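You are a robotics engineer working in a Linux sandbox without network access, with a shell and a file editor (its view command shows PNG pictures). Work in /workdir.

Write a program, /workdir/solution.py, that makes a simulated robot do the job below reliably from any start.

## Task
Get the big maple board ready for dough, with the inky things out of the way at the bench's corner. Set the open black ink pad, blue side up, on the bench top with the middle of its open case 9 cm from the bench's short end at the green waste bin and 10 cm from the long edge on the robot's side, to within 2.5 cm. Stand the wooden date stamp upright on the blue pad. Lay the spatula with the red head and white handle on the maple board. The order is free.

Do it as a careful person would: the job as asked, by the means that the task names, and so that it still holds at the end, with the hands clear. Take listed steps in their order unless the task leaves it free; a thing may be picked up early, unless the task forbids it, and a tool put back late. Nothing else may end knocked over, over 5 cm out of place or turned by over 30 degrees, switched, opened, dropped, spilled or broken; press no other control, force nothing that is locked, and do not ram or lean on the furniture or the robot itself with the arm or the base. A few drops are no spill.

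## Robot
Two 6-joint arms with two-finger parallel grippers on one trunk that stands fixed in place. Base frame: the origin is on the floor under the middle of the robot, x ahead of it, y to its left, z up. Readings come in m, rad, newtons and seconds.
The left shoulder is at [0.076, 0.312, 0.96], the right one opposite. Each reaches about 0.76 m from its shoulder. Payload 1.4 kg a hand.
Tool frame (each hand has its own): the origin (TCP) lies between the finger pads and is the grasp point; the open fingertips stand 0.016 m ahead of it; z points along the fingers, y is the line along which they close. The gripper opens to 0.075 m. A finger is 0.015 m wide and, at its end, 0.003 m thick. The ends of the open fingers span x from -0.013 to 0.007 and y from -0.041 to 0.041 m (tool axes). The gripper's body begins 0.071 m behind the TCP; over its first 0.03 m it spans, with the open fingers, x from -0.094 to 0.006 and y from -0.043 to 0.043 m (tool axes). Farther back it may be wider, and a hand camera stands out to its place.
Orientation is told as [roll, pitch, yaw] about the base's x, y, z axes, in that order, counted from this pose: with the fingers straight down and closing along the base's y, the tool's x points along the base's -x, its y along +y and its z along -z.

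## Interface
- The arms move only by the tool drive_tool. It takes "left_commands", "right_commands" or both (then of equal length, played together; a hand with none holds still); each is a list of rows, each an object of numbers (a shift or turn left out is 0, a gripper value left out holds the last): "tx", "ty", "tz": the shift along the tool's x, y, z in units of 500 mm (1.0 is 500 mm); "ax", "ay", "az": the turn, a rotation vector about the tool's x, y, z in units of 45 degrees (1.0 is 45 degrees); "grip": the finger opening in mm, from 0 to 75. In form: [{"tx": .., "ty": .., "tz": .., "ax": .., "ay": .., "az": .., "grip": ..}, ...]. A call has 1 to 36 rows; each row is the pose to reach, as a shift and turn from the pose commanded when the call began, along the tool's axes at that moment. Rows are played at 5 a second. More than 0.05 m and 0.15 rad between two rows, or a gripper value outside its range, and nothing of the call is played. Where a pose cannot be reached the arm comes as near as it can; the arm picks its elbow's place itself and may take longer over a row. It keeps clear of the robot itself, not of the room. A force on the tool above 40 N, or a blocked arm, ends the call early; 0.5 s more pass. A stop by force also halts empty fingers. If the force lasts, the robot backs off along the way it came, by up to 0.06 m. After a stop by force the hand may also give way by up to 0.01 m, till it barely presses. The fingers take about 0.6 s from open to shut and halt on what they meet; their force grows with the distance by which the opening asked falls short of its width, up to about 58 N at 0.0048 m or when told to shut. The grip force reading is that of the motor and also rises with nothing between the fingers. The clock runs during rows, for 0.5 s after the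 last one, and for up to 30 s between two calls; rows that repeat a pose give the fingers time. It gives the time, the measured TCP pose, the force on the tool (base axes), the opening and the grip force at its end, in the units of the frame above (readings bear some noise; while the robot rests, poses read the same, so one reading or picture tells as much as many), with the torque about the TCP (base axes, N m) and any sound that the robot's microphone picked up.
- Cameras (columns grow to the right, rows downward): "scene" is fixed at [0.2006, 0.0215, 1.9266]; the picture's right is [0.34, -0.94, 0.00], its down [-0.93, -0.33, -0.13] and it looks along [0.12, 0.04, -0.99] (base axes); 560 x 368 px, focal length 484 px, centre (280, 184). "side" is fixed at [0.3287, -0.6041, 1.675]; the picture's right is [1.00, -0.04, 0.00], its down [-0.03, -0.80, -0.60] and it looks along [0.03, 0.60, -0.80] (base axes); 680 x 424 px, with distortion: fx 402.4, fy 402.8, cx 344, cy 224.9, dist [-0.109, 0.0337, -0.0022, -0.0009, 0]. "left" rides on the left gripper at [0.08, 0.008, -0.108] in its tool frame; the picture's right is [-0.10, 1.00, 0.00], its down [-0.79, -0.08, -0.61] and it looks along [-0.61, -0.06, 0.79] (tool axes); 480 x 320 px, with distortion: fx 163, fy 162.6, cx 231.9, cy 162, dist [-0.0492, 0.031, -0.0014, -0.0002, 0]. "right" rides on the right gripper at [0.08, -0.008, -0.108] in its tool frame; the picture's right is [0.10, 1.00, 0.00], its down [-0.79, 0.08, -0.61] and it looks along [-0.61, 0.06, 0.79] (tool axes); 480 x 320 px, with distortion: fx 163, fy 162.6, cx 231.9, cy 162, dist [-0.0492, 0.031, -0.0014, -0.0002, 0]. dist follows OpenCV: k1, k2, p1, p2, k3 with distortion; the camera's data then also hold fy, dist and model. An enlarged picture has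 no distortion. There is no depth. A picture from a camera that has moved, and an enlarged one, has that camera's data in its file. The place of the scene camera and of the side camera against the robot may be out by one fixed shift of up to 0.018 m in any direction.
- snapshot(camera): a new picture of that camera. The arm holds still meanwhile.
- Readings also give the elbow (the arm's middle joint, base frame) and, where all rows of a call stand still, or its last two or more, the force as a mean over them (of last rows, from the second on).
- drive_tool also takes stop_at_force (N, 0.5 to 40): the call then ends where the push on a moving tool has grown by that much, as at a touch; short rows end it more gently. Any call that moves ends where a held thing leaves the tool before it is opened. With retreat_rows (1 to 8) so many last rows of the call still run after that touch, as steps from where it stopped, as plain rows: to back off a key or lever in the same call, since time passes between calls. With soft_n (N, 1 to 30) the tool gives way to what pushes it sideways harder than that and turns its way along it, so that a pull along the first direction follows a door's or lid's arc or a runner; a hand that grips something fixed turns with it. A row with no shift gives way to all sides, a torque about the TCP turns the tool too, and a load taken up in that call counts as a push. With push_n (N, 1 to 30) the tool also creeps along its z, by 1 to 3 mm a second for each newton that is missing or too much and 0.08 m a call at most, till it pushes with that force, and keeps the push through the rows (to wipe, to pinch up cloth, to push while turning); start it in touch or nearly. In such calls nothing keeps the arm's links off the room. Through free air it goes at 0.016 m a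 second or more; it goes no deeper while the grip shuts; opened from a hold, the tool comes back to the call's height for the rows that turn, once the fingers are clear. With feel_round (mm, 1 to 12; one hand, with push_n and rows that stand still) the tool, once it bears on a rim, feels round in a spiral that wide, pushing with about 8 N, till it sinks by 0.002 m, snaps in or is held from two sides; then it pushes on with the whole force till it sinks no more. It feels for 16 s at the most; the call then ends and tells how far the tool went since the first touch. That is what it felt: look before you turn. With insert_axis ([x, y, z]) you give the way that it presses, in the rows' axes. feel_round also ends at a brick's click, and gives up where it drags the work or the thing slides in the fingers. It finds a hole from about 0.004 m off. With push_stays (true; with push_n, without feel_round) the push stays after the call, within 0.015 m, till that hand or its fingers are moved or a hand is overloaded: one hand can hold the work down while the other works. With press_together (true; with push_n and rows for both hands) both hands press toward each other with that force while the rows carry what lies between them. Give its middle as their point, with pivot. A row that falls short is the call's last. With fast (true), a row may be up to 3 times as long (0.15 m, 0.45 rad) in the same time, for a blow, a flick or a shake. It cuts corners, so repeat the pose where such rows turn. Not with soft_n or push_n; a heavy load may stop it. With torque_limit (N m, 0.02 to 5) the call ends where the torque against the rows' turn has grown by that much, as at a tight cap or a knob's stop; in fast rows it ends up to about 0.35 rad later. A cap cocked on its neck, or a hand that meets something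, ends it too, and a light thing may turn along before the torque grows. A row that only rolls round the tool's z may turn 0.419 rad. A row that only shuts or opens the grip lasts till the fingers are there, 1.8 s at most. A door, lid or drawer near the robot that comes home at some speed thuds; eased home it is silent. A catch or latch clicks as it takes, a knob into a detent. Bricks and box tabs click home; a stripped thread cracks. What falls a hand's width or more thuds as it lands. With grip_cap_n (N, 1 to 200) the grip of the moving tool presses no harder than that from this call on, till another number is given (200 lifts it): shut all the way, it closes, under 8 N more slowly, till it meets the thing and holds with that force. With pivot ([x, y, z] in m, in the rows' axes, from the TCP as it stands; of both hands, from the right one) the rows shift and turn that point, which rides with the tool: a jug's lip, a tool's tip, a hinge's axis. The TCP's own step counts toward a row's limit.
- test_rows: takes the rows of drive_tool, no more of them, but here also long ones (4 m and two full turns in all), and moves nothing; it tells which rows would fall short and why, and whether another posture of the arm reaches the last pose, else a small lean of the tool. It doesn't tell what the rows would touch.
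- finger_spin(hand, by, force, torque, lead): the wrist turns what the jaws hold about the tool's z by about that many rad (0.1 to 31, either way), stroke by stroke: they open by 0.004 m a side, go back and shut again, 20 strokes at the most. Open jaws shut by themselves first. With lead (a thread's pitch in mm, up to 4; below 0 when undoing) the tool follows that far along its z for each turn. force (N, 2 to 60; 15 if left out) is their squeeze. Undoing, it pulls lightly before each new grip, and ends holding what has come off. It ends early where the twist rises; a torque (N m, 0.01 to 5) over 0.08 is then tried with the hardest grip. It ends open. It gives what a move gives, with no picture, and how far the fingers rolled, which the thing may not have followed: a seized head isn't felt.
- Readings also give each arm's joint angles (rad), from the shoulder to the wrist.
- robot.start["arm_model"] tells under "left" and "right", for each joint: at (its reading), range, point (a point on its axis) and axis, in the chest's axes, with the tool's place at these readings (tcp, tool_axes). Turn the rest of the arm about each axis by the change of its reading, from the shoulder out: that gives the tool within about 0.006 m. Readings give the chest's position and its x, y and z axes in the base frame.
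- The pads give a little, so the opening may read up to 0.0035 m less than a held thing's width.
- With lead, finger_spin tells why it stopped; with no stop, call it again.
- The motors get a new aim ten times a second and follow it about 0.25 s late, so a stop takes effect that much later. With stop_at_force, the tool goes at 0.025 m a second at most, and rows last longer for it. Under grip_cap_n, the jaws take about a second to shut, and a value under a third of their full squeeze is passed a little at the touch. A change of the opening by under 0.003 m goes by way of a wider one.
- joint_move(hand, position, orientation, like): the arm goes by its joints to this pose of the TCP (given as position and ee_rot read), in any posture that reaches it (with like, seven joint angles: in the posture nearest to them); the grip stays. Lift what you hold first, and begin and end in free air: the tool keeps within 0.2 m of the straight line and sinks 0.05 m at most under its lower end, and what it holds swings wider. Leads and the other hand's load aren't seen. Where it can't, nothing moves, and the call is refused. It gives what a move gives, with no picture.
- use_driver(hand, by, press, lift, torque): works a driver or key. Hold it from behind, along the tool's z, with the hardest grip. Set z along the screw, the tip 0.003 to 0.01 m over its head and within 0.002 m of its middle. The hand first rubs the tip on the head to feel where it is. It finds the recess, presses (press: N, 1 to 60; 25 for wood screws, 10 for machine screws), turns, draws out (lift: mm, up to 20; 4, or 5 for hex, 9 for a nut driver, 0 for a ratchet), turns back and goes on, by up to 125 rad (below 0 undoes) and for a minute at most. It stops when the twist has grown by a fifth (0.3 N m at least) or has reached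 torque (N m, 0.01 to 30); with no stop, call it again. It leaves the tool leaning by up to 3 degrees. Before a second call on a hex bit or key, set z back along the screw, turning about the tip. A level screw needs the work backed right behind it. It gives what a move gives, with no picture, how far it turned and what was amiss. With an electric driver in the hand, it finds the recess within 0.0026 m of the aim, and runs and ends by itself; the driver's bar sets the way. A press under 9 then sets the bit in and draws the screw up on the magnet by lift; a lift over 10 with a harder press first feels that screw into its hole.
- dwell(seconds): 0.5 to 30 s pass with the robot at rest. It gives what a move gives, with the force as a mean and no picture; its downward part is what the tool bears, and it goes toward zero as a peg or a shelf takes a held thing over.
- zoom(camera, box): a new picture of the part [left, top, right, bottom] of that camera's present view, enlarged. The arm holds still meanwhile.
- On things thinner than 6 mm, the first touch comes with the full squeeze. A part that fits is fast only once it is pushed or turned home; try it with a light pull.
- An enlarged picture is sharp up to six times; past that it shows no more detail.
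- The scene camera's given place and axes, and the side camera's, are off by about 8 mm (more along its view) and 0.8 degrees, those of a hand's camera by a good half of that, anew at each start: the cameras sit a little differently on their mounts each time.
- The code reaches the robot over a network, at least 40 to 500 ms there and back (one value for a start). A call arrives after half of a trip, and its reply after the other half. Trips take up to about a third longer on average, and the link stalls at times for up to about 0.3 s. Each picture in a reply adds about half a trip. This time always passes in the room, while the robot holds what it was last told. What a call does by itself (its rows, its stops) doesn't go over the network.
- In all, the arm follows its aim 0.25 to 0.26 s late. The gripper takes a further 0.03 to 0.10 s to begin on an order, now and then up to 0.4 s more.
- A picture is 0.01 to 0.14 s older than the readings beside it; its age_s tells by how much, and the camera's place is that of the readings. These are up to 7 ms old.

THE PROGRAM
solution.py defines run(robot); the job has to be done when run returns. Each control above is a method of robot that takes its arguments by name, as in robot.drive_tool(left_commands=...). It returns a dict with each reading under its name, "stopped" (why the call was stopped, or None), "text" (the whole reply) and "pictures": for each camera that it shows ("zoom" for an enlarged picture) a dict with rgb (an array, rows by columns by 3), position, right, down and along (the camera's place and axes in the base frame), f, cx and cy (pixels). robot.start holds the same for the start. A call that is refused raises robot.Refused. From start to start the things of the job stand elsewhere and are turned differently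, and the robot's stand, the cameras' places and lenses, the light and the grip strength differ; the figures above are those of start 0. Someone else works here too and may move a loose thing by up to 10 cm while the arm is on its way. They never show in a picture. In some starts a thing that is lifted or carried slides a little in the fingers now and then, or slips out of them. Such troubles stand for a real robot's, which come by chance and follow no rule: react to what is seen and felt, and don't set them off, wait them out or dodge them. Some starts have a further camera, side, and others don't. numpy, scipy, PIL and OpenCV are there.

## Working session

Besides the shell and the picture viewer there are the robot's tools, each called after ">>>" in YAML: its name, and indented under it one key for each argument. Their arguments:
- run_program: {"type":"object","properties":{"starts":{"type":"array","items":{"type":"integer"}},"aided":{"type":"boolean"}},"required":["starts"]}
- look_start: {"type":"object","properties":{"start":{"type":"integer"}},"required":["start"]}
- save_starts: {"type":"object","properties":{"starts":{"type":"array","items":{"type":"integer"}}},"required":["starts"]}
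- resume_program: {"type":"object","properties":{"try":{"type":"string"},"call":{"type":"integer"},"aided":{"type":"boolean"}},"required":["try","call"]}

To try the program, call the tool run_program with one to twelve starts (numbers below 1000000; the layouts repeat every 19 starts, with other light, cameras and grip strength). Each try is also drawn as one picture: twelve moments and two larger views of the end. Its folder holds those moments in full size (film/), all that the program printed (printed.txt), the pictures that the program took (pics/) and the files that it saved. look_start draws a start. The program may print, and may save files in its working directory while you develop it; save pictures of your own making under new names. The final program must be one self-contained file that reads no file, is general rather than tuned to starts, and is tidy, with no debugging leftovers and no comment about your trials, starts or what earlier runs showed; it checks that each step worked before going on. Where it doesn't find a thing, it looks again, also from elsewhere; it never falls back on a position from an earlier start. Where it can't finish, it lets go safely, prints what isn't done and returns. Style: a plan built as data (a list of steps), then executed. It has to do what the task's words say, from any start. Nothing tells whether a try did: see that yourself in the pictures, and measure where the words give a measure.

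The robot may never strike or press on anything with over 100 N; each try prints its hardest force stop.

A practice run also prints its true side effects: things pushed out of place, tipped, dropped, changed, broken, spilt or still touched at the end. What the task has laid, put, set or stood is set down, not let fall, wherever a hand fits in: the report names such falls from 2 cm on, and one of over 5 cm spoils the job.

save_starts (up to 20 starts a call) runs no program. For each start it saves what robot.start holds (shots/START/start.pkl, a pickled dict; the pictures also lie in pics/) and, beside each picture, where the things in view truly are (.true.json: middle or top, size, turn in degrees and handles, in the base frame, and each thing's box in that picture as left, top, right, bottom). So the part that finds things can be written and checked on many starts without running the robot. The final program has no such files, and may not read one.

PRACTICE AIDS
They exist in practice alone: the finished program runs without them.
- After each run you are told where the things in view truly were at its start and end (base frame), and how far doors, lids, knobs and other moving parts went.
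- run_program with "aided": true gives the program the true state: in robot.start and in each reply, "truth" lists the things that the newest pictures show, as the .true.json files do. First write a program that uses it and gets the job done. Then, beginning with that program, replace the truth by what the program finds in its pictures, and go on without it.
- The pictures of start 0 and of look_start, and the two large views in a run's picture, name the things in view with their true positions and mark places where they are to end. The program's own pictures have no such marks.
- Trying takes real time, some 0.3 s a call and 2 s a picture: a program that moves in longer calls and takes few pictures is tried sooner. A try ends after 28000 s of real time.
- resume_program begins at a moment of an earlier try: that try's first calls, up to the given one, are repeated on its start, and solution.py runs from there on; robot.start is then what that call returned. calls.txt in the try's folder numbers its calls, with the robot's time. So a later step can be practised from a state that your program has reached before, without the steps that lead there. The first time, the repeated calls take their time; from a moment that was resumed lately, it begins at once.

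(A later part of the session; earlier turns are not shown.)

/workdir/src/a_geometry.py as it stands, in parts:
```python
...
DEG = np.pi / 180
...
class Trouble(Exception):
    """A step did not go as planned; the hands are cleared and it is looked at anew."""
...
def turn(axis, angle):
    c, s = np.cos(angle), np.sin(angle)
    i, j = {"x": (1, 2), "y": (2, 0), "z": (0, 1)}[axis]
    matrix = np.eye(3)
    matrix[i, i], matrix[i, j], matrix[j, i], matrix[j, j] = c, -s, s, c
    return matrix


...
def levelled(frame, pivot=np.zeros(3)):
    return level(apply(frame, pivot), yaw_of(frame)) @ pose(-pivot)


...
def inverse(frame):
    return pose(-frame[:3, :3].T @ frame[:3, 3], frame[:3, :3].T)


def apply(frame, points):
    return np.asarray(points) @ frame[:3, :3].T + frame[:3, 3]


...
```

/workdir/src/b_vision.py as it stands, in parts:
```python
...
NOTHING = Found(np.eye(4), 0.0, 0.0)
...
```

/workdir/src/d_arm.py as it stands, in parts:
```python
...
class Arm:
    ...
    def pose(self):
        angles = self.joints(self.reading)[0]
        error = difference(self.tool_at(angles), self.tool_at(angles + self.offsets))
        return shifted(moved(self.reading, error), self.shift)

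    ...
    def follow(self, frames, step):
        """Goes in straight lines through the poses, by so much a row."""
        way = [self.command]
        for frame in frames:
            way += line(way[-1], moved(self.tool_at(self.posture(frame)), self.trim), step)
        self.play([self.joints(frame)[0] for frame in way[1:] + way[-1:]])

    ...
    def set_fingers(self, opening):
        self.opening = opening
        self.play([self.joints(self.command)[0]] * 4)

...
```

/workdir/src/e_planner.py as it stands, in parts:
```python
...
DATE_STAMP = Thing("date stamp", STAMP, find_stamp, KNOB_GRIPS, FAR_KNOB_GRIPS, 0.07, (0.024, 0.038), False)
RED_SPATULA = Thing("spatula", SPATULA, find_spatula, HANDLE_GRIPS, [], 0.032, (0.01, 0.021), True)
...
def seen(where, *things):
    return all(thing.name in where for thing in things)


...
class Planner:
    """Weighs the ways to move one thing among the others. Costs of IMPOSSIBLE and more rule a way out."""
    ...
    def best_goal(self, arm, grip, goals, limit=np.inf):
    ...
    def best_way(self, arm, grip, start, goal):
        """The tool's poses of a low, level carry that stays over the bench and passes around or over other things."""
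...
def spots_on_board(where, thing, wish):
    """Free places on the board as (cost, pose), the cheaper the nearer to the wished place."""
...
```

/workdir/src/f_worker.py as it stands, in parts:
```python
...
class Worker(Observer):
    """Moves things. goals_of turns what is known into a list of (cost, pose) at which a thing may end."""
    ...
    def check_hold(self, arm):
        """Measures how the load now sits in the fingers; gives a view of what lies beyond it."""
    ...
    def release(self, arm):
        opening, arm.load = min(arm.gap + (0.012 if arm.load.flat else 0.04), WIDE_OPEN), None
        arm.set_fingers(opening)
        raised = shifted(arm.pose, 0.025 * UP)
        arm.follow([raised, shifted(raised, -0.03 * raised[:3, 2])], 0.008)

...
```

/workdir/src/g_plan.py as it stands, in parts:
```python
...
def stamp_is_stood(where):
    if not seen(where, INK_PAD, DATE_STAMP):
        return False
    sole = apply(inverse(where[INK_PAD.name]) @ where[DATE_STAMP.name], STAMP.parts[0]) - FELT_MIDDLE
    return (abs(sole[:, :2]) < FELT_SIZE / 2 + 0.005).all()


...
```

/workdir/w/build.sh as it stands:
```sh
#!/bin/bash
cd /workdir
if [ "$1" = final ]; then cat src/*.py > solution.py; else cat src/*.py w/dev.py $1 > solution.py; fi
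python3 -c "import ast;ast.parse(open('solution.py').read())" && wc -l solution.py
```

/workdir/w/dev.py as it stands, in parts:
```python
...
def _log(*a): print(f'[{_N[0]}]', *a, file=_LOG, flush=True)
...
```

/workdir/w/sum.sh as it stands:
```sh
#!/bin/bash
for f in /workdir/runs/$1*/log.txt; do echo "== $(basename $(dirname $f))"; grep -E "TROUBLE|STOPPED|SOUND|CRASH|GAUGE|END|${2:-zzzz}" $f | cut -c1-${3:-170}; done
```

```bash
cd /workdir && cat > w/x3.py <<'E'


# ---- test: topples the stamp once, blinds the fixed cameras for the spatula, forces put_back
_done = set(); _carry = Worker.carry; _M = {}
def _drop_carry(self, arm, goals_of):
    if arm.load is not DATE_STAMP or 'topple' in _done: return _carry(self, arm, goals_of)
    _done.add('topple'); rng = np.random.default_rng(int(abs(arm.reading[0, 3]) * 1e6))
    self.check_hold(arm); planner = Planner(self.where, arm.load)
    spots = spots_on_board(self.where, DATE_STAMP, apply(self.where['board'], [-.03, -.13, 0])); sign = rng.choice([-1, 1])
    goal = planner.best_goal(arm, arm.grip, [(c + 3 * (s != sign), F @ pose(axes=turn('x', s * 42 * DEG))) for c, F in spots for s in (-1, 1)]).goal
    arm.follow(planner.best_way(arm, arm.grip, levelled(arm.pose @ inverse(arm.grip)), goal), 0.014)
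    arm.set_fingers(0.07); _log('DROPPED', arm.load.name); self.release(arm)
    raise Trouble('test drop')
Worker.carry = _drop_carry
_spot = Worker.spot
def _blind(self, thing, camera, view, doubt):
    if thing is RED_SPATULA and camera and camera.name == 'scene' and seen(self.where, DATE_STAMP) and stamp_is_stood(self.where): return NOTHING
    return _spot(self, thing, camera, view, doubt)
Worker.spot = _blind
_sd = Worker.set_down
def _set_down(self, arm, goal, on_pad=False):
    if on_pad and 'back' not in _done:
        _done.add('back'); raise Trouble('test put back')
    return _sd(self, arm, goal, on_pad)
Worker.set_down = _set_down
E
w/build.sh w/x3.py
```

```text
1490 solution.py
```

>>> run_program:
  starts: [119,120,123,124,127,128,130,133]
  aided: true

```text
start 119: the program ran to its end; ended at 745 s after 324 calls; force stops 0; side effects: none; picture: runs/020_start119/film.png
truly, at the start (base frame, m): ink pad middle [0.527, 0.034, 0.918], turned 90.0 degrees; maple bench middle [0.719, 1.02, 0.44], turned 90.0 degrees; date stamp middle [0.517, -0.087, 0.949], turned 118.0 degrees; ink pad top [0.563, 0.034, 0.924], turned 90.0 degrees; red spatula middle [0.37, 0.047, 0.884], turned -90.0 degrees; maple board top [0.534, 0.129, 0.91], turned 90.0 degrees; maple board middle [0.554, 0.099, 0.895], turned 90.0 degrees; proofing basket middle [0.563, 0.5, 0.913], turned 80.0 degrees; proofing basket middle [0.563, 0.5, 0.932], turned 80.0 degrees; proofing basket middle [0.563, 0.5, 0.952], turned 80.0 degrees; proofing basket middle [0.563, 0.501, 0.971], turned 80.0 degrees
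truly, at the end (base frame, m): ink pad middle [0.439, -0.259, 0.888], turned 90.0 degrees; maple bench middle [0.719, 1.02, 0.44], turned 90.0 degrees; date stamp middle [0.475, -0.261, 0.933], turned -89.0 degrees; ink pad top [0.475, -0.259, 0.894], turned 90.0 degrees; red spatula middle [0.496, 0.151, 0.914], turned -91.0 degrees; maple board top [0.534, 0.129, 0.91], turned 90.0 degrees
Trouble: test drop
Trouble: the right hand does not see the fallen stamp
Trouble: the left hand does not see the fallen stamp
Trouble: test put back
All done.

start 120: the program ran to its end; ended at 752 s after 461 calls; force stops 0; side effects: stamp tipped; picture: runs/020_start120/film.png
truly, at the start (base frame, m): ink pad middle [0.487, 0.088, 0.918], turned 90.0 degrees; maple bench middle [0.719, 1.12, 0.44], turned 90.0 degrees; date stamp middle [0.648, 0.125, 0.949], turned -93.0 degrees; ink pad top [0.523, 0.088, 0.924], turned 90.0 degrees; red spatula middle [0.367, 0.133, 0.884], turned -89.0 degrees; maple board top [0.534, 0.229, 0.91], turned 90.0 degrees; maple board middle [0.554, 0.199, 0.895], turned 90.0 degrees; proofing basket middle [0.563, 0.6, 0.913], turned 80.0 degrees; proofing basket middle [0.563, 0.6, 0.932], turned 80.0 degrees; proofing basket middle [0.563, 0.6, 0.952], turned 80.0 degrees; proofing basket middle [0.563, 0.601, 0.971], turned 80.0 degrees; small white loaf middle [0.742, -0.048, 0.924]
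truly, at the end (base frame, m): ink pad middle [0.489, -0.153, 0.888], turned 98.0 degrees; maple bench middle [0.719, 1.12, 0.44], turned 90.0 degrees; date stamp middle [0.602, 0.239, 0.926], turned -43.0 degrees; ink pad top [0.525, -0.148, 0.894], turned 98.0 degrees; red spatula middle [0.537, 0.203, 0.914], turned -88.0 degrees; maple board top [0.534, 0.229, 0.91], turned 90.0 degrees
Trouble: test drop
Trouble: the left hand does not see the fallen stamp
Trouble: the left hand does not see the fallen stamp
Trouble: the left hand does not see the fallen stamp
Trouble: the left hand does not see the fallen stamp
Trouble: the left hand does not see the fallen stamp
Trouble: the left hand does not see the fallen stamp
Not done: stand the fallen date stamp up again; set the ink pad at the bench's corner; stand the date stamp on the blue pad

start 123: the program ran to its end; ended at 439 s after 272 calls; force stops 0; side effects: none; picture: runs/020_start123/film.png
truly, at the start (base frame, m): ink pad middle [0.502, -0.084, 0.918], turned 90.0 degrees; maple bench middle [0.719, 0.97, 0.44], turned 90.0 degrees; date stamp middle [0.643, -0.087, 0.949], turned 82.0 degrees; ink pad top [0.538, -0.084, 0.924], turned 90.0 degrees; red spatula middle [0.366, 0.297, 0.884], turned 86.0 degrees; maple board top [0.534, 0.079, 0.91], turned 90.0 degrees; proofing basket middle [0.563, 0.45, 0.913], turned 80.0 degrees; proofing basket middle [0.563, 0.45, 0.932], turned 80.0 degrees; proofing basket middle [0.563, 0.45, 0.952], turned 80.0 degrees; proofing basket middle [0.563, 0.451, 0.971], turned 80.0 degrees; maple board middle [0.554, 0.049, 0.895], turned 90.0 degrees
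truly, at the end (base frame, m): ink pad middle [0.437, -0.31, 0.888], turned 90.0 degrees; maple bench middle [0.719, 0.97, 0.44], turned 90.0 degrees; date stamp middle [0.473, -0.309, 0.933], turned 88.0 degrees; ink pad top [0.473, -0.31, 0.894], turned 90.0 degrees; red spatula middle [0.489, 0.136, 0.914], turned 86.0 degrees; maple board top [0.534, 0.079, 0.91], turned 90.0 degrees
Trouble: test drop
Trouble: the right hand does not see the fallen stamp
Trouble: test put back
All done.

start 124: the program ran to its end; ended at 586 s after 337 calls; force stops 0; side effects: none; picture: runs/020_start124/film.png
truly, at the start (base frame, m): ink pad middle [0.484, 0.035, 0.918], turned 90.0 degrees; maple bench middle [0.719, 1.07, 0.44], turned 90.0 degrees; date stamp middle [0.628, 0.056, 0.949], turned -109.0 degrees; ink pad top [0.52, 0.035, 0.924], turned 90.0 degrees; red spatula middle [0.366, 0.17, 0.884], turned -85.0 degrees; maple board top [0.534, 0.179, 0.91], turned 90.0 degrees; maple board middle [0.554, 0.149, 0.895], turned 90.0 degrees; proofing basket middle [0.563, 0.55, 0.913], turned 80.0 degrees; proofing basket middle [0.563, 0.55, 0.932], turned 80.0 degrees; proofing basket middle [0.563, 0.55, 0.952], turned 80.0 degrees; proofing basket middle [0.563, 0.551, 0.971], turned 80.0 degrees
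truly, at the end (base frame, m): ink pad middle [0.438, -0.208, 0.888], turned 92.0 degrees; maple bench middle [0.719, 1.07, 0.44], turned 90.0 degrees; date stamp middle [0.471, -0.205, 0.933], turned -89.0 degrees; ink pad top [0.474, -0.207, 0.894], turned 92.0 degrees; red spatula middle [0.519, 0.21, 0.914], turned -86.0 degrees; maple board top [0.534, 0.179, 0.91], turned 90.0 degrees
Trouble: test drop
Trouble: the left hand does not see the fallen stamp
Trouble: the left hand does not see the fallen stamp
Trouble: the right hand does not see the fallen stamp
Trouble: the left hand does not see the fallen stamp
Trouble: test put back
All done.

start 127: the program ran to its end; ended at 440 s after 217 calls; force stops 0; side effects: stamp tipped; date stamp was let fall 4 cm into its place; picture: runs/020_start127/film.png
truly, at the start (base frame, m): ink pad middle [0.547, -0.141, 0.918], turned 90.0 degrees; maple bench middle [0.769, 0.92, 0.44], turned 90.0 degrees; date stamp middle [0.673, -0.08, 0.949], turned 70.0 degrees; ink pad top [0.583, -0.141, 0.924], turned 90.0 degrees; red spatula middle [0.415, 0.255, 0.884], turned 85.0 degrees; maple board top [0.584, 0.029, 0.91], turned 90.0 degrees; proofing basket middle [0.613, 0.4, 0.913], turned 80.0 degrees; proofing basket middle [0.613, 0.4, 0.932], turned 80.0 degrees; proofing basket middle [0.613, 0.4, 0.952], turned 80.0 degrees; proofing basket middle [0.613, 0.401, 0.971], turned 80.0 degrees; maple board middle [0.604, -0.001, 0.895], turned 90.0 degrees; measuring jug middle [0.5, 0.69, 0.952], turned 110.0 degrees
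truly, at the end (base frame, m): ink pad middle [0.485, -0.359, 0.888], turned 92.0 degrees; maple bench middle [0.769, 0.92, 0.44], turned 90.0 degrees; date stamp middle [0.61, -0.19, 0.926], turned 40.0 degrees; ink pad top [0.521, -0.358, 0.894], turned 92.0 degrees; red spatula middle [0.512, 0.1, 0.914], turned 85.0 degrees; maple board top [0.584, 0.029, 0.91], turned 90.0 degrees
Trouble: test drop
Trouble: the right hand does not see the fallen stamp
Trouble: the right hand does not see the fallen stamp
Trouble: the right hand does not see the fallen stamp
Trouble: the right hand does not see the fallen stamp
Trouble: the right hand does not see the fallen stamp
Trouble: the right hand does not see the fallen stamp
Not done: stand the fallen date stamp up again; stand the date stamp on the blue pad

start 128: the program ran to its end; ended at 414 s after 263 calls; force stops 0; side effects: none; picture: runs/020_start128/film.png
truly, at the start (base frame, m): ink pad middle [0.521, 0.077, 0.918], turned 90.0 degrees; maple bench middle [0.719, 1.07, 0.44], turned 90.0 degrees; date stamp middle [0.654, 0.033, 0.949], turned -177.0 degrees; ink pad top [0.557, 0.077, 0.924], turned 90.0 degrees; red spatula middle [0.354, 0.045, 0.884], turned -90.0 degrees; maple board top [0.534, 0.179, 0.91], turned 90.0 degrees; maple board middle [0.554, 0.149, 0.895], turned 90.0 degrees; proofing basket middle [0.563, 0.55, 0.913], turned 80.0 degrees; proofing basket middle [0.563, 0.55, 0.932], turned 80.0 degrees; proofing basket middle [0.563, 0.55, 0.952], turned 80.0 degrees; proofing basket middle [0.563, 0.551, 0.971], turned 80.0 degrees
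truly, at the end (base frame, m): ink pad middle [0.447, -0.212, 0.888], turned 91.0 degrees; maple bench middle [0.719, 1.07, 0.44], turned 90.0 degrees; date stamp middle [0.479, -0.209, 0.933], turned 91.0 degrees; ink pad top [0.483, -0.211, 0.894], turned 91.0 degrees; red spatula middle [0.509, 0.186, 0.914], turned -89.0 degrees; maple board top [0.534, 0.179, 0.91], turned 90.0 degrees
Trouble: test drop
Trouble: test put back
All done.

start 130: the program ran to its end; ended at 381 s after 181 calls; force stops 0; side effects: stamp tipped; picture: runs/020_start130/film.png
truly, at the start (base frame, m): ink pad middle [0.467, 0.082, 0.918], turned 90.0 degrees; maple bench middle [0.719, 1.07, 0.44], turned 90.0 degrees; date stamp middle [0.636, -0.032, 0.949], turned -128.0 degrees; ink pad top [0.503, 0.082, 0.924], turned 90.0 degrees; red spatula middle [0.37, 0.097, 0.884], turned -90.0 degrees; maple board top [0.534, 0.179, 0.91], turned 90.0 degrees; maple board middle [0.554, 0.149, 0.895], turned 90.0 degrees; proofing basket middle [0.563, 0.55, 0.913], turned 80.0 degrees; proofing basket middle [0.563, 0.55, 0.932], turned 80.0 degrees; proofing basket middle [0.563, 0.55, 0.952], turned 80.0 degrees; proofing basket middle [0.563, 0.551, 0.971], turned 80.0 degrees
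truly, at the end (base frame, m): ink pad middle [0.436, -0.211, 0.888], turned 90.0 degrees; maple bench middle [0.719, 1.07, 0.44], turned 90.0 degrees; date stamp middle [0.574, -0.03, 0.926], turned -123.0 degrees; ink pad top [0.472, -0.211, 0.894], turned 90.0 degrees; red spatula middle [0.498, 0.2, 0.914], turned -90.0 degrees; maple board top [0.534, 0.179, 0.91], turned 90.0 degrees
Trouble: test drop
Trouble: the left hand does not see the fallen stamp
Trouble: the right hand does not see the fallen stamp
Trouble: the left hand does not see the fallen stamp
Trouble: the right hand does not see the fallen stamp
Trouble: the left hand does not see the fallen stamp
Trouble: the right hand does not see the fallen stamp
Not done: stand the fallen date stamp up again; stand the date stamp on the blue pad

start 133: the program ran to its end; ended at 1017 s after 670 calls; force stops 0; side effects: none; picture: runs/020_start133/film.png
truly, at the start (base frame, m): ink pad middle [0.534, -0.049, 0.918], turned 90.0 degrees; maple bench middle [0.669, 1.07, 0.44], turned 90.0 degrees; date stamp middle [0.502, 0.067, 0.949], turned 21.0 degrees; ink pad top [0.57, -0.049, 0.924], turned 90.0 degrees; red spatula middle [0.32, 0.097, 0.884], turned -90.0 degrees; maple board top [0.484, 0.179, 0.91], turned 90.0 degrees; proofing basket middle [0.513, 0.551, 0.971], turned 80.0 degrees; proofing basket middle [0.513, 0.55, 0.952], turned 80.0 degrees; proofing basket middle [0.513, 0.55, 0.932], turned 80.0 degrees; proofing basket middle [0.513, 0.55, 0.913], turned 80.0 degrees; measuring jug middle [0.4, 0.84, 0.952], turned 110.0 degrees; maple board middle [0.504, 0.149, 0.895], turned 90.0 degrees; small white loaf middle [0.692, -0.098, 0.924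]
truly, at the end (base frame, m): ink pad middle [0.45, -0.205, 0.888], turned 90.0 degrees; maple bench middle [0.669, 1.07, 0.44], turned 90.0 degrees; date stamp middle [0.539, 0.006, 0.949], turned -2.0 degrees; ink pad top [0.486, -0.205, 0.894], turned 90.0 degrees; red spatula middle [0.506, 0.21, 0.914], turned -90.0 degrees; maple board top [0.484, 0.179, 0.91], turned 90.0 degrees
Trouble: test drop
Trouble: test put back
Trouble: the ink pad has been moved
Trouble: the right hand does not see the ink pad
Trouble: the right hand does not see the ink pad
Not done: set the ink pad at the bench's corner; stand the date stamp on the blue pad
```

```bash
cd /workdir && w/sum.sh 020 "spot fallen\|choose fallen" | grep -v GAUGE; grep -E "spot fallen|choose fallen|spot spatula (side|None)" runs/020*/log.txt | sed 's/runs.020_start//; s/.log.txt//; s/0\.\([0-9]\)/.\1/g; s/err (.*TRUE/TRUE/' | cut -c1-140
```

```text
== 020_start119
[90] TROUBLE in transfer test drop
[112] TROUBLE in sight the right hand does not see the fallen stamp
[137] TROUBLE in sight the left hand does not see the fallen stamp
[261] TROUBLE in transfer test put back
[324] END t None pad [1. 1. 0.] yaw 0 stamp [-0. -2.  0.] yaw 1 tilt 0 spatula [-58.  52.   0.]
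== 020_start120
[364] TROUBLE in transfer test drop
[372] TROUBLE in sight the left hand does not see the fallen stamp
[379] TROUBLE in sight the left hand does not see the fallen stamp
[386] TROUBLE in sight the left hand does not see the fallen stamp
[396] TROUBLE in sight the left hand does not see the fallen stamp
[403] TROUBLE in sight the left hand does not see the fallen stamp
[410] TROUBLE in sight the left hand does not see the fallen stamp
[461] END t None pad [51.  7.  0.] yaw 8 stamp [130. 372.  15.] yaw 39 tilt 89 spatula [-17.   4.   0.]
== 020_start123
[96] TROUBLE in transfer test drop
[107] TROUBLE in sight the right hand does not see the fallen stamp
[167] TROUBLE in transfer test put back
[272] END t None pad [-1.  0.  0.] yaw 0 stamp [-0.  1.  0.] yaw -2 tilt 0 spatula [-65.  87.   0.]
== 020_start124
[99] TROUBLE in transfer test drop
[107] TROUBLE in sight the left hand does not see the fallen stamp
[114] TROUBLE in sight the left hand does not see the fallen stamp
[121] TROUBLE in sight the right hand does not see the fallen stamp
[128] TROUBLE in sight the left hand does not see the fallen stamp
[228] TROUBLE in transfer test put back
[337] END t None pad [0. 2. 0.] yaw 2 stamp [-3.  2.  0.] yaw -1 tilt 0 spatula [-35.  61.   0.]
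== 020_start127
[94] TROUBLE in transfer test drop
[101] TROUBLE in sight the right hand does not see the fallen stamp
[108] TROUBLE in sight the right hand does not see the fallen stamp
[122] TROUBLE in sight the right hand does not see the fallen stamp
[138] TROUBLE in sight the right hand does not see the fallen stamp
[153] TROUBLE in sight the right hand does not see the fallen stamp
[168] TROUBLE in sight the right hand does not see the fallen stamp
[217] END t None pad [-3.  1.  0.] yaw 2 stamp [ 95. 165.  15.] yaw -52 tilt 89 spatula [-92. 101.   0.]
== 020_start128
[94] TROUBLE in transfer test drop
[150] TROUBLE in transfer test put back
[263] END t None pad [ 9. -2.  0.] yaw 1 stamp [-4.  2.  0.] yaw 0 tilt 0 spatula [-45.  37.   0.]
== 020_start130
[87] TROUBLE in transfer test drop
[95] TROUBLE in sight the left hand does not see the fallen stamp
[102] TROUBLE in sight the right hand does not see the fallen stamp
[109] TROUBLE in sight the left hand does not see the fallen stamp
[116] TROUBLE in sight the right hand does not see the fallen stamp
[123] TROUBLE in sight the left hand does not see the fallen stamp
[130] TROUBLE in sight the right hand does not see the fallen stamp
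[181] END t None pad [-2. -1.  0.] yaw 0 stamp [102. 181.  15.] yaw -33 tilt 89 spatula [-56.  51.   0.]
== 020_start133
[358] TROUBLE in transfer test drop
[461] TROUBLE in transfer test put back
[507] TROUBLE in transfer the ink pad has been moved
[551] TROUBLE in sight the right hand does not see the ink pad
[597] TROUBLE in sight the right hand does not see the ink pad
[670] END t None pad [62.  5.  0.] yaw 0 stamp [ 53. 211.  16.] yaw 88 tilt 0 spatula [ 2. 61.  0.]
119:[95] spot fallen stamp scene .59/1.00 TRUE [.4, -.057, .913] yaw 97.0 tilt 117 z [.882, .945]
119:[98] spot fallen stamp side .44/1.00 TRUE [.4, -.057, .913] yaw 97.0 tilt 117 z [.882, .945]
119:[101] spot fallen stamp None .60/1.00 TRUE [.4, -.057, .913] yaw 97.0 tilt 117 z [.882, .945]
119:[104] spot fallen stamp None .59/1.00 TRUE [.4, -.057, .913] yaw 97.0 tilt 117 z [.882, .945]
119:[108] spot fallen stamp None .67/.69 TRUE [.4, -.057, .913] yaw 97.0 tilt 117 z [.882, .945]
119:[108] choose fallen stamp right 2.7 [ .363 -.033  .913] h15 l50 r0 > [ .519 -.029  .975] h-75 l48 r30 
119:[116] spot fallen stamp scene .59/1.00 TRUE [.4, -.057, .913] yaw 97.0 tilt 117 z [.882, .945]
119:[119] spot fallen stamp side .43/1.00 TRUE [.4, -.057, .913] yaw 97.0 tilt 117 z [.882, .945]
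119:[122] spot fallen stamp None .62/.94 TRUE [.4, -.057, .913] yaw 97.0 tilt 117 z [.882, .945]
119:[125] spot fallen stamp None .59/1.00 TRUE [.4, -.057, .913] yaw 97.0 tilt 117 z [.882, .945]
119:[129] spot fallen stamp None .70/.67 TRUE [.4, -.057, .913] yaw 97.0 tilt 117 z [.882, .945]
119:[129] choose fallen stamp right 3.3 [ .366 -.032  .914] h-1 l30 r0 > [ .491 -.079  .974] h-75 l60 r15 
119:[133] choose fallen stamp left 3.9 [ .385 -.031  .929] h-26 l50 r0 > [.52  .077 .975] h64 l48 r-30 
119:[141] spot fallen stamp scene .61/1.00 TRUE [.4, -.057, .913] yaw 97.0 tilt 117 z [.882, .945]
119:[144] spot fallen stamp side .46/1.00 TRUE [.4, -.057, .913] yaw 97.0 tilt 117 z [.882, .945]
119:[147] spot fallen stamp None .59/.88 TRUE [.4, -.057, .913] yaw 97.0 tilt 117 z [.882, .945]
119:[150] spot fallen stamp None .58/1.00 TRUE [.4, -.057, .913] yaw 97.0 tilt 117 z [.882, .945]
119:[154] spot fallen stamp None .62/.69 TRUE [.4, -.057, .913] yaw 97.0 tilt 117 z [.882, .945]
119:[157] spot fallen stamp None .58/1.00 TRUE [.4, -.057, .913] yaw 97.0 tilt 117 z [.882, .945]
119:[200] spot fallen stamp scene .86/1.00 TRUE [.479, -.035, .926] yaw 53.0 tilt 89 z [.909, .942]
119:[200] choose fallen stamp right 2.6 [.457 .002 .93 ] h143 l30 r-0 > [ .491 -.079  .974] h98 l59 r0 
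119:[203] choose fallen stamp right 3.0 [.456 .001 .93 ] h144 l30 r0 > [ .491 -.079  .974] h99 l59 r0 
119:[207] choose fallen stamp right 3.1 [ .455 -0.     .93 ] h143 l30 r0 > [ .491 -.079  .974] h98 l59 r0 
119:[214] choose fallen stamp right 3.4 [ .455 -0.     .93 ] h143 l30 r0 > [ .49  -.079  .974] h83 l59 r0 
119:[324] spot spatula side .87/1.00 TRUE [.496, .151, .914] yaw -91.0 tilt 0 z [.91, .918]
120:[178] spot fallen stamp scene .33/1.00 TRUE [.648, .125, .949] yaw -93.0 tilt 0 z [.91, .988]
120:[279] spot fallen stamp scene .33/1.00 TRUE [.648, .125, .949] yaw -93.0 tilt 0 z [.91, .988]
120:[340] spot fallen stamp scene .33/1.00 TRUE [.648, .125, .949] yaw -93.0 tilt 0 z [.91, .988]
120:[369] spot fallen stamp scene .77/1.00 TRUE [.6, .239, .926] yaw -42.0 tilt 89 z [.909, .942]
120:[369] choose fallen stamp left 6.4 [.644 .26  .928] h17 l45 r0 > [.554 .316 .929] h62 l45 r0 RELAY
120:[376] spot fallen stamp scene .78/1.00 TRUE [.6, .239, .926] yaw -42.0 tilt 89 z [.909, .942]
120:[376] choose fallen stamp left 7.6 [.644 .26  .929] h17 l45 r0 > [.523 .267 .929] h62 l45 r0 RELAY
120:[383] spot fallen stamp scene .78/1.00 TRUE [.6, .239, .926] yaw -42.0 tilt 89 z [.909, .942]
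120:[383] choose fallen stamp left 8.7 [.644 .26  .929] h17 l45 r0 > [.523 .267 .929] h62 l45 r0 RELAY
120:[390] spot fallen stamp scene .77/1.00 TRUE [.6, .239, .926] yaw -42.0 tilt 89 z [.909, .942]
120:[390] choose fallen stamp left 9.7 [.644 .26  .929] h17 l50 r0 > [.505 .116 .929] h47 l50 r0 RELAY
120:[393] choose fallen stamp left 7.5 [.58  .26  .929] h33 l45 r0 > [.538 .315 .929] h63 l45 r0 RELAY
120:[400] spot fallen stamp scene .78/1.00 TRUE [.6, .239, .926] yaw -42.0 tilt 89 z [.909, .942]
120:[400] choose fallen stamp left 1.6 [.644 .26  .929] h17 l50 r0 > [.506 .166 .929] h47 l50 r0 RELAY
120:[407] spot fallen stamp scene .78/1.00 TRUE [.6, .239, .926] yaw -42.0 tilt 89 z [.909, .942]
120:[407] choose fallen stamp left 11.7 [.644 .26  .928] h17 l50 r0 > [.506 .166 .929] h47 l50 r0 RELAY
120:[414] spot fallen stamp scene .77/1.00 TRUE [.6, .239, .926] yaw -42.0 tilt 89 z [.909, .942]
120:[461] spot fallen stamp scene .78/1.00 TRUE [.602, .239, .926] yaw -43.0 tilt 89 z [.909, .942]
123:[101] spot fallen stamp scene .84/1.00 TRUE [.537, -.144, .926] yaw 39.0 tilt 89 z [.909, .942]
123:[101] choose fallen stamp right 4.6 [ .541 -.181  .929] h-22 l40 r-0 > [ .495 -.182  .929] h-52 l40 r0 RELAY
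123:[104] choose fallen stamp right 4.4 [ .542 -.181  .929] h-22 l40 r0 > [ .496 -.132  .929] h-52 l40 r0 RELAY
123:[112] spot fallen stamp scene .83/1.00 TRUE [.506, -.061, .926] yaw 41.0 tilt 89 z [.909, .942]
123:[112] choose fallen stamp right 9.3 [ .515 -.101  .929] h-79 l40 r0 > [ .516 -.07   .974] h-65 l55 r30 
123:[115] choose fallen stamp right 7.3 [ .514 -.101  .929] h-80 l35 r0 > [ .485 -.071  .974] h-50 l59 r30 
123:[118] choose fallen stamp right 7.2 [ .514 -.101  .929] h-79 l35 r0 > [ .485 -.071  .974] h-50 l59 r30 
123:[122] choose fallen stamp right 7.4 [ .515 -.101  .929] h-79 l35 r0 > [ .485 -.071  .974] h-50 l59 r30 
123:[227] spot spatula side .85/1.00 TRUE [.366, .297, .884] yaw 86.0 tilt 0 z [.88, .888]
123:[272] spot spatula side .86/1.00 TRUE [.489, .136, .914] yaw 86.0 tilt 0 z [.91, .918]
124:[104] spot fallen stamp scene .82/1.00 TRUE [.532, .074, .926] yaw -64.0 tilt 89 z [.909, .942]
124:[104] choose fallen stamp left 4.0 [.551 .089 .929] h12 l40 r0 > [.499 .216 .929] h72 l40 r0 RELAY
124:[111] spot fallen stamp scene .82/1.00 TRUE [.532, .074, .926] yaw -64.0 tilt 89 z [.909, .942]
124:[111] choose fallen stamp left 4.7 [.551 .09  .93 ] h-3 l40 r0 > [.528 .166 .929] h57 l40 r0 RELAY
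124:[118] spot fallen stamp scene .82/1.00 TRUE [.532, .074, .926] yaw -64.0 tilt 89 z [.909, .942]
124:[118] choose fallen stamp right 5.2 [.551 .088 .929] h27 l50 r0 > [.5   .015 .929] h87 l50 r0 RELAY
124:[125] spot fallen stamp scene .82/1.00 TRUE [.532, .074, .926] yaw -64.0 tilt 89 z [.909, .942]
124:[125] choose fallen stamp left 5.5 [.552 .088 .929] h27 l40 r0 > [.5   .316 .929] h87 l40 r0 RELAY
124:[132] spot fallen stamp scene .82/1.00 TRUE [.532, .074, .926] yaw -64.0 tilt 89 z [.909, .942]
124:[132] choose fallen stamp left 6.2 [.552 .09  .929] h-3 l35 r0 > [.529 .166 .929] h57 l35 r0 RELAY
124:[135] choose fallen stamp left 6.2 [.552 .089 .929] h-4 l35 r0 > [.499 .166 .929] h56 l35 r0 RELAY
124:[138] choose fallen stamp left 6.2 [.547 .089 .929] h-3 l35 r0 > [.498 .166 .929] h57 l35 r0 RELAY
124:[142] choose fallen stamp left 6.2 [.545 .09  .929] h-4 l35 r0 > [.499 .166 .929] h56 l35 r0 RELAY
124:[173] spot fallen stamp scene .84/1.00 TRUE [.504, .143, .926] yaw -11.0 tilt 89 z [.909, .942]
124:[173] choose fallen stamp left 3.5 [.51  .172 .929] h-85 l40 r-0 > [.525 .254 .975] h-100 l51 r15 
124:[176] choose fallen stamp left 3.5 [.51  .172 .929] h-86 l40 r0 > [.525 .254 .975] h-101 l51 r15 
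124:[179] choose fallen stamp left 3.6 [.506 .184 .929] h-86 l40 r0 > [.495 .254 .975] h-101 l51 r15 
124:[184] choose fallen stamp left 3.6 [.506 .186 .929] h-86 l40 r0 > [.495 .254 .975] h-101 l51 r15 
124:[294] spot spatula side .76/1.00 TRUE [.366, .17, .884] yaw -85.0 tilt 0 z [.88, .888]
124:[337] spot spatula side .86/1.00 TRUE [.519, .21, .914] yaw -86.0 tilt 0 z [.91, .918]
127:[98] spot fallen stamp scene .77/1.00 TRUE [.61, -.19, .926] yaw 4.0 tilt 89 z [.909, .942]
127:[98] choose fallen stamp right 4.5 [ .625 -.194  .928] h-19 l45 r0 > [ .544 -.2    .929] h-64 l45 r0 RELAY
127:[105] spot fallen stamp scene .77/1.00 TRUE [.61, -.19, .926] yaw 4.0 tilt 89 z [.909, .942]
127:[105] choose fallen stamp right 5.5 [ .625 -.194  .928] h-19 l45 r0 > [ .544 -.2    .929] h-64 l45 r0 RELAY
127:[112] spot fallen stamp scene .77/1.00 TRUE [.61, -.19, .926] yaw 4.0 tilt 89 z [.909, .942]
127:[112] choose fallen stamp right 6.1 [ .625 -.194  .929] h-19 l40 r0 > [ .544 -.2    .929] h-64 l40 r0 RELAY
127:[115] choose fallen stamp right 5.7 [ .624 -.195  .929] h-22 l40 r0 > [ .542 -.2    .929] h-67 l40 r0 RELAY
127:[118] choose fallen stamp right 5.8 [ .623 -.189  .929] h-21 l40 r0 > [ .543 -.2    .929] h-66 l40 r0 RELAY
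127:[127] spot fallen stamp scene .77/1.00 TRUE [.61, -.19, .926] yaw 4.0 tilt 89 z [.909, .942]
127:[127] choose fallen stamp right 6.8 [ .625 -.194  .929] h-19 l40 r0 > [ .544 -.2    .929] h-64 l40 r0 RELAY
127:[130] choose fallen stamp right 6.7 [ .624 -.195  .929] h-22 l40 r0 > [ .542 -.2    .929] h-67 l40 r0 RELAY
127:[133] choose fallen stamp right 6.7 [ .622 -.189  .929] h-21 l40 r0 > [ .542 -.2    .929] h-66 l40 r0 RELAY
127:[143] spot fallen stamp scene .77/1.00 TRUE [.61, -.19, .926] yaw 4.0 tilt 89 z [.909, .942]
127:[143] choose fallen stamp right 7.8 [ .626 -.193  .928] h-35 l45 r-0 > [ .53  -.199  .929] h-65 l45 r0 RELAY
127:[146] choose fallen stamp right 7.7 [ .624 -.194  .929] h-36 l45 r0 > [ .528 -.199  .929] h-66 l45 r0 RELAY
127:[149] choose fallen stamp right 7.8 [ .621 -.187  .929] h-38 l45 r0 > [ .527 -.2    .929] h-68 l45 r0 RELAY
127:[158] spot fallen stamp scene .77/1.00 TRUE [.61, -.19, .926] yaw 4.0 tilt 89 z [.909, .942]
127:[158] choose fallen stamp right 8.7 [ .625 -.194  .928] h-19 l45 r0 > [ .544 -.2    .929] h-64 l45 r0 RELAY
127:[161] choose fallen stamp right 8.5 [ .624 -.195  .929] h-22 l40 r0 > [ .542 -.2    .929] h-67 l40 r0 RELAY
127:[164] choose fallen stamp right 8.4 [ .622 -.19   .929] h-21 l40 r0 > [ .542 -.2    .929] h-66 l40 r0 RELAY
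127:[173] spot fallen stamp scene .77/1.00 TRUE [.61, -.19, .926] yaw 4.0 tilt 89 z [.909, .942]
127:[217] spot fallen stamp scene .77/1.00 TRUE [.61, -.19, .926] yaw 4.0 tilt 89 z [.909, .942]
128:[99] spot fallen stamp scene .87/1.00 TRUE [.506, .047, .926] yaw -156.0 tilt 89 z [.909, .942]
128:[99] choose fallen stamp left 3.9 [.503 .057 .928] h-36 l45 r0 > [.531 .185 .974] h-95 l51 r30 
128:[102] choose fallen stamp left 3.9 [.502 .057 .929] h-35 l45 r0 > [.531 .185 .974] h-95 l51 r30 
128:[105] choose fallen stamp left 3.9 [.497 .055 .929] h-35 l45 r0 > [.531 .185 .974] h-94 l51 r30 
128:[110] choose fallen stamp left 3.9 [.495 .056 .929] h-35 l45 r0 > [.531 .185 .974] h-94 l51 r30 
128:[217] spot spatula side .88/1.00 TRUE [.354, .045, .884] yaw -9.0 tilt 0 z [.88, .888]
128:[263] spot spatula side .90/1.00 TRUE [.509, .186, .914] yaw -89.0 tilt 0 z [.91, .918]
130:[92] spot fallen stamp scene .80/1.00 TRUE [.574, -.03, .926] yaw -123.0 tilt 89 z [.909, .942]
130:[92] choose fallen stamp left 4.9 [ .598 -.053  .929] h-34 l45 r0 > [ .501 -.023  .929] h-94 l45 r0 RELAY
130:[99] spot fallen stamp scene .81/1.00 TRUE [.574, -.03, .926] yaw -123.0 tilt 89 z [.909, .942]
130:[99] choose fallen stamp right 5.6 [ .597 -.055  .928] h-5 l45 r0 > [ .484 -.072  .929] h-50 l45 r0 RELAY
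130:[106] spot fallen stamp scene .80/1.00 TRUE [.574, -.03, .926] yaw -123.0 tilt 89 z [.909, .942]
130:[106] choose fallen stamp left 6.0 [ .597 -.054  .929] h-20 l45 r0 > [ .53  -.023  .929] h-80 l45 r0 RELAY
130:[113] spot fallen stamp scene .80/1.00 TRUE [.574, -.03, .926] yaw -123.0 tilt 89 z [.909, .942]
130:[113] choose fallen stamp right 6.6 [ .597 -.055  .929] h-4 l45 r0 > [ .484 -.072  .929] h-49 l45 r0 RELAY
130:[120] spot fallen stamp scene .80/1.00 TRUE [.574, -.03, .926] yaw -123.0 tilt 89 z [.909, .942]
130:[120] choose fallen stamp left 6.8 [ .598 -.053  .929] h-34 l45 r-0 > [ .501 -.023  .929] h-94 l45 r0 RELAY
130:[127] spot fallen stamp scene .80/1.00 TRUE [.574, -.03, .926] yaw -123.0 tilt 89 z [.909, .942]
130:[127] choose fallen stamp right 7.6 [ .597 -.055  .929] h-4 l45 r0 > [ .484 -.072  .929] h-49 l45 r0 RELAY
130:[134] spot fallen stamp scene .80/1.00 TRUE [.574, -.03, .926] yaw -123.0 tilt 89 z [.909, .942]
130:[181] spot fallen stamp scene .80/1.00 TRUE [.574, -.03, .926] yaw -123.0 tilt 89 z [.909, .942]
133:[363] spot fallen stamp scene .89/1.00 TRUE [.531, .062, .926] yaw 11.0 tilt 89 z [.909, .942]
133:[363] choose fallen stamp left 3.9 [.547 .075 .929] h-49 l45 r0 > [.497 .187 .974] h-93 l51 r30 
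133:[366] choose fallen stamp left 4.0 [.495 .052 .929] h-50 l45 r0 > [.497 .187 .974] h-94 l51 r30 
133:[369] choose fallen stamp left 3.9 [.495 .054 .929] h-48 l45 r0 > [.497 .187 .974] h-93 l51 r30 
133:[372] choose fallen stamp left 3.9 [.491 .063 .929] h-49 l45 r0 > [.497 .187 .974] h-93 l51 r30 
133:[376] choose fallen stamp left 3.9 [.491 .065 .929] h-48 l45 r0 > [.497 .187 .974] h-93 l51 r30 
```

```bash
cd /workdir && ls runs | tail -20 && wc -l src/*.py && grep -n "corner\|GAUGE\|choose ink" runs/020_start120/log.txt | cut -c1-220 | head -50
```

```text
018_start108
018_start109
018_start110
018_start8
019_start111
019_start112
019_start113
019_start114
019_start115
019_start116
019_start117
019_start118
020_start119
020_start120
020_start123
020_start124
020_start127
020_start128
020_start130
020_start133
  133 src/a_geometry.py
  244 src/b_vision.py
  156 src/c_finders.py
  224 src/d_arm.py
  161 src/e_planner.py
  350 src/f_worker.py
   96 src/g_plan.py
 1364 total
7:[7] corner 0.70 err (27 9 0 | 0.0 0.0 0.0) eye [-0.155  0.332  1.34 ]
10:[16] corner 0.70 err (66 4 0 | 0.0 0.0 -2.0) eye [-0.032  0.015  0.177]
16:[20] choose ink pad right 1.7 [0.484 0.042 0.927] h-1 l46 r0 > [ 0.435 -0.205  0.897] h-0 l46 r0 
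19:[23] choose ink pad right 1.8 [0.438 0.043 0.928] h-1 l38 r0 > [ 0.438 -0.205  0.898] h-0 l38 r0 
22:[26] choose ink pad right 2.9 [0.466 0.118 0.925] h-1 l58 r0 > [ 0.433 -0.205  0.895] h-0 l58 r0 
26:[30] choose ink pad right 2.3 [0.468 0.116 0.925] h-1 l58 r0 > [ 0.433 -0.205  0.895] h-0 l58 r0 
30:[34] choose ink pad right 2.3 [0.463 0.114 0.925] h-0 l58 r0 > [ 0.433 -0.205  0.895] h-0 l58 r0 
34:[38] choose ink pad right 2.3 [0.465 0.115 0.925] h1 l58 r0 > [ 0.433 -0.205  0.895] h-0 l58 r0 
66:[73] corner 0.68 err (50 7 0 | 0.0 0.0 0.0) eye [-0.03   0.002  0.183]
67:[73] GAUGE None true [62.  2.  0.]
74:[77] choose ink pad right 0.9 [ 0.5   -0.205  0.899] h-0 l26 r-0 > [ 0.441 -0.205  0.899] h-0 l26 r0 
77:[80] choose ink pad right 0.9 [ 0.448 -0.205  0.899] h-1 l26 r0 > [ 0.441 -0.205  0.899] h-0 l26 r0 
80:[83] choose ink pad right 0.9 [ 0.446 -0.207  0.899] h-1 l26 r0 > [ 0.441 -0.205  0.899] h-0 l26 r0 
83:[86] choose ink pad right 0.9 [ 0.445 -0.206  0.899] h-1 l26 r0 > [ 0.441 -0.205  0.899] h-0 l26 r0 
87:[90] choose ink pad right 0.9 [ 0.444 -0.207  0.899] h-1 l26 r0 > [ 0.441 -0.205  0.899] h-0 l26 r0 
118:[124] corner 0.65 err (44 10 0 | 0.0 0.0 -1.0) eye [-0.02   0.     0.181]
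119:[124] GAUGE None true [61.  3.  0.]
126:[128] choose ink pad right 0.9 [ 0.5   -0.204  0.899] h1 l26 r-0 > [ 0.441 -0.205  0.899] h-0 l26 r0 
129:[131] choose ink pad right 0.9 [ 0.446 -0.205  0.899] h1 l26 r0 > [ 0.441 -0.205  0.899] h-0 l26 r0 
132:[134] choose ink pad right 0.9 [ 0.447 -0.206  0.899] h1 l26 r0 > [ 0.441 -0.205  0.899] h-0 l26 r0 
135:[137] choose ink pad right 0.9 [ 0.445 -0.206  0.899] h0 l26 r0 > [ 0.441 -0.205  0.899] h-0 l26 r0 
139:[141] choose ink pad right 0.9 [ 0.445 -0.206  0.899] h0 l26 r0 > [ 0.441 -0.205  0.899] h-0 l26 r0 
168:[173] corner 0.63 err (44 6 0 | 0.0 0.0 0.0) eye [-0.02   0.004  0.184]
169:[173] GAUGE None true [58.  3.  0.]
178:[180] choose ink pad right 0.9 [ 0.498 -0.205  0.899] h2 l26 r-0 > [ 0.441 -0.205  0.899] h-0 l26 r0 
181:[183] choose ink pad right 0.9 [ 0.443 -0.206  0.899] h1 l26 r0 > [ 0.441 -0.205  0.899] h-0 l26 r0 
184:[186] choose ink pad right 0.9 [ 0.444 -0.208  0.899] h1 l26 r0 > [ 0.441 -0.205  0.899] h-0 l26 r0 
187:[189] choose ink pad right 0.9 [ 0.442 -0.207  0.899] h-0 l26 r0 > [ 0.441 -0.205  0.899] h-0 l26 r0 
191:[193] choose ink pad right 0.9 [ 0.442 -0.206  0.899] h0 l26 r0 > [ 0.441 -0.205  0.899] h-0 l26 r0 
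221:[226] corner 0.63 err (43 5 0 | 0.0 0.0 0.0) eye [-0.017  0.008  0.183]
222:[226] GAUGE None true [58.  4.  0.]
229:[230] choose ink pad right 0.9 [ 0.498 -0.204  0.899] h2 l26 r-0 > [ 0.441 -0.205  0.899] h-0 l26 r0 
232:[233] choose ink pad right 0.9 [ 0.448 -0.205  0.899] h0 l26 r0 > [ 0.441 -0.205  0.899] h-0 l26 r0 
235:[236] choose ink pad right 0.9 [ 0.443 -0.206  0.899] h-0 l26 r0 > [ 0.441 -0.205  0.899] h-0 l26 r0 
239:[240] choose ink pad right 0.9 [ 0.443 -0.206  0.899] h-0 l26 r0 > [ 0.441 -0.205  0.899] h-0 l26 r0 
270:[274] corner 0.60 err (43 3 0 | 0.0 0.0 0.0) eye [-0.015  0.01   0.18 ]
271:[274] GAUGE None true [57.  6.  0.]
280:[281] choose ink pad right 0.9 [ 0.499 -0.203  0.899] h4 l26 r-0 > [ 0.441 -0.205  0.899] h-0 l26 r0 
283:[284] choose ink pad right 0.9 [ 0.446 -0.206  0.899] h1 l26 r0 > [ 0.441 -0.205  0.899] h-0 l26 r0 
287:[288] choose ink pad right 0.9 [ 0.445 -0.205  0.899] h1 l26 r0 > [ 0.441 -0.205  0.899] h-0 l26 r0 
294:[295] choose ink pad right 0.9 [ 0.445 -0.205  0.899] h-0 l26 r0 > [ 0.441 -0.205  0.899] h-0 l26 r0 
299:[300] choose ink pad right 0.9 [ 0.444 -0.204  0.899] h-2 l26 r0 > [ 0.441 -0.205  0.899] h-0 l26 r0 
331:[335] corner 0.60 err (28 3 0 | 0.0 0.0 -7.0) eye [0.001 0.01  0.186]
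332:[335] GAUGE None true [51.  7.  0.]
```

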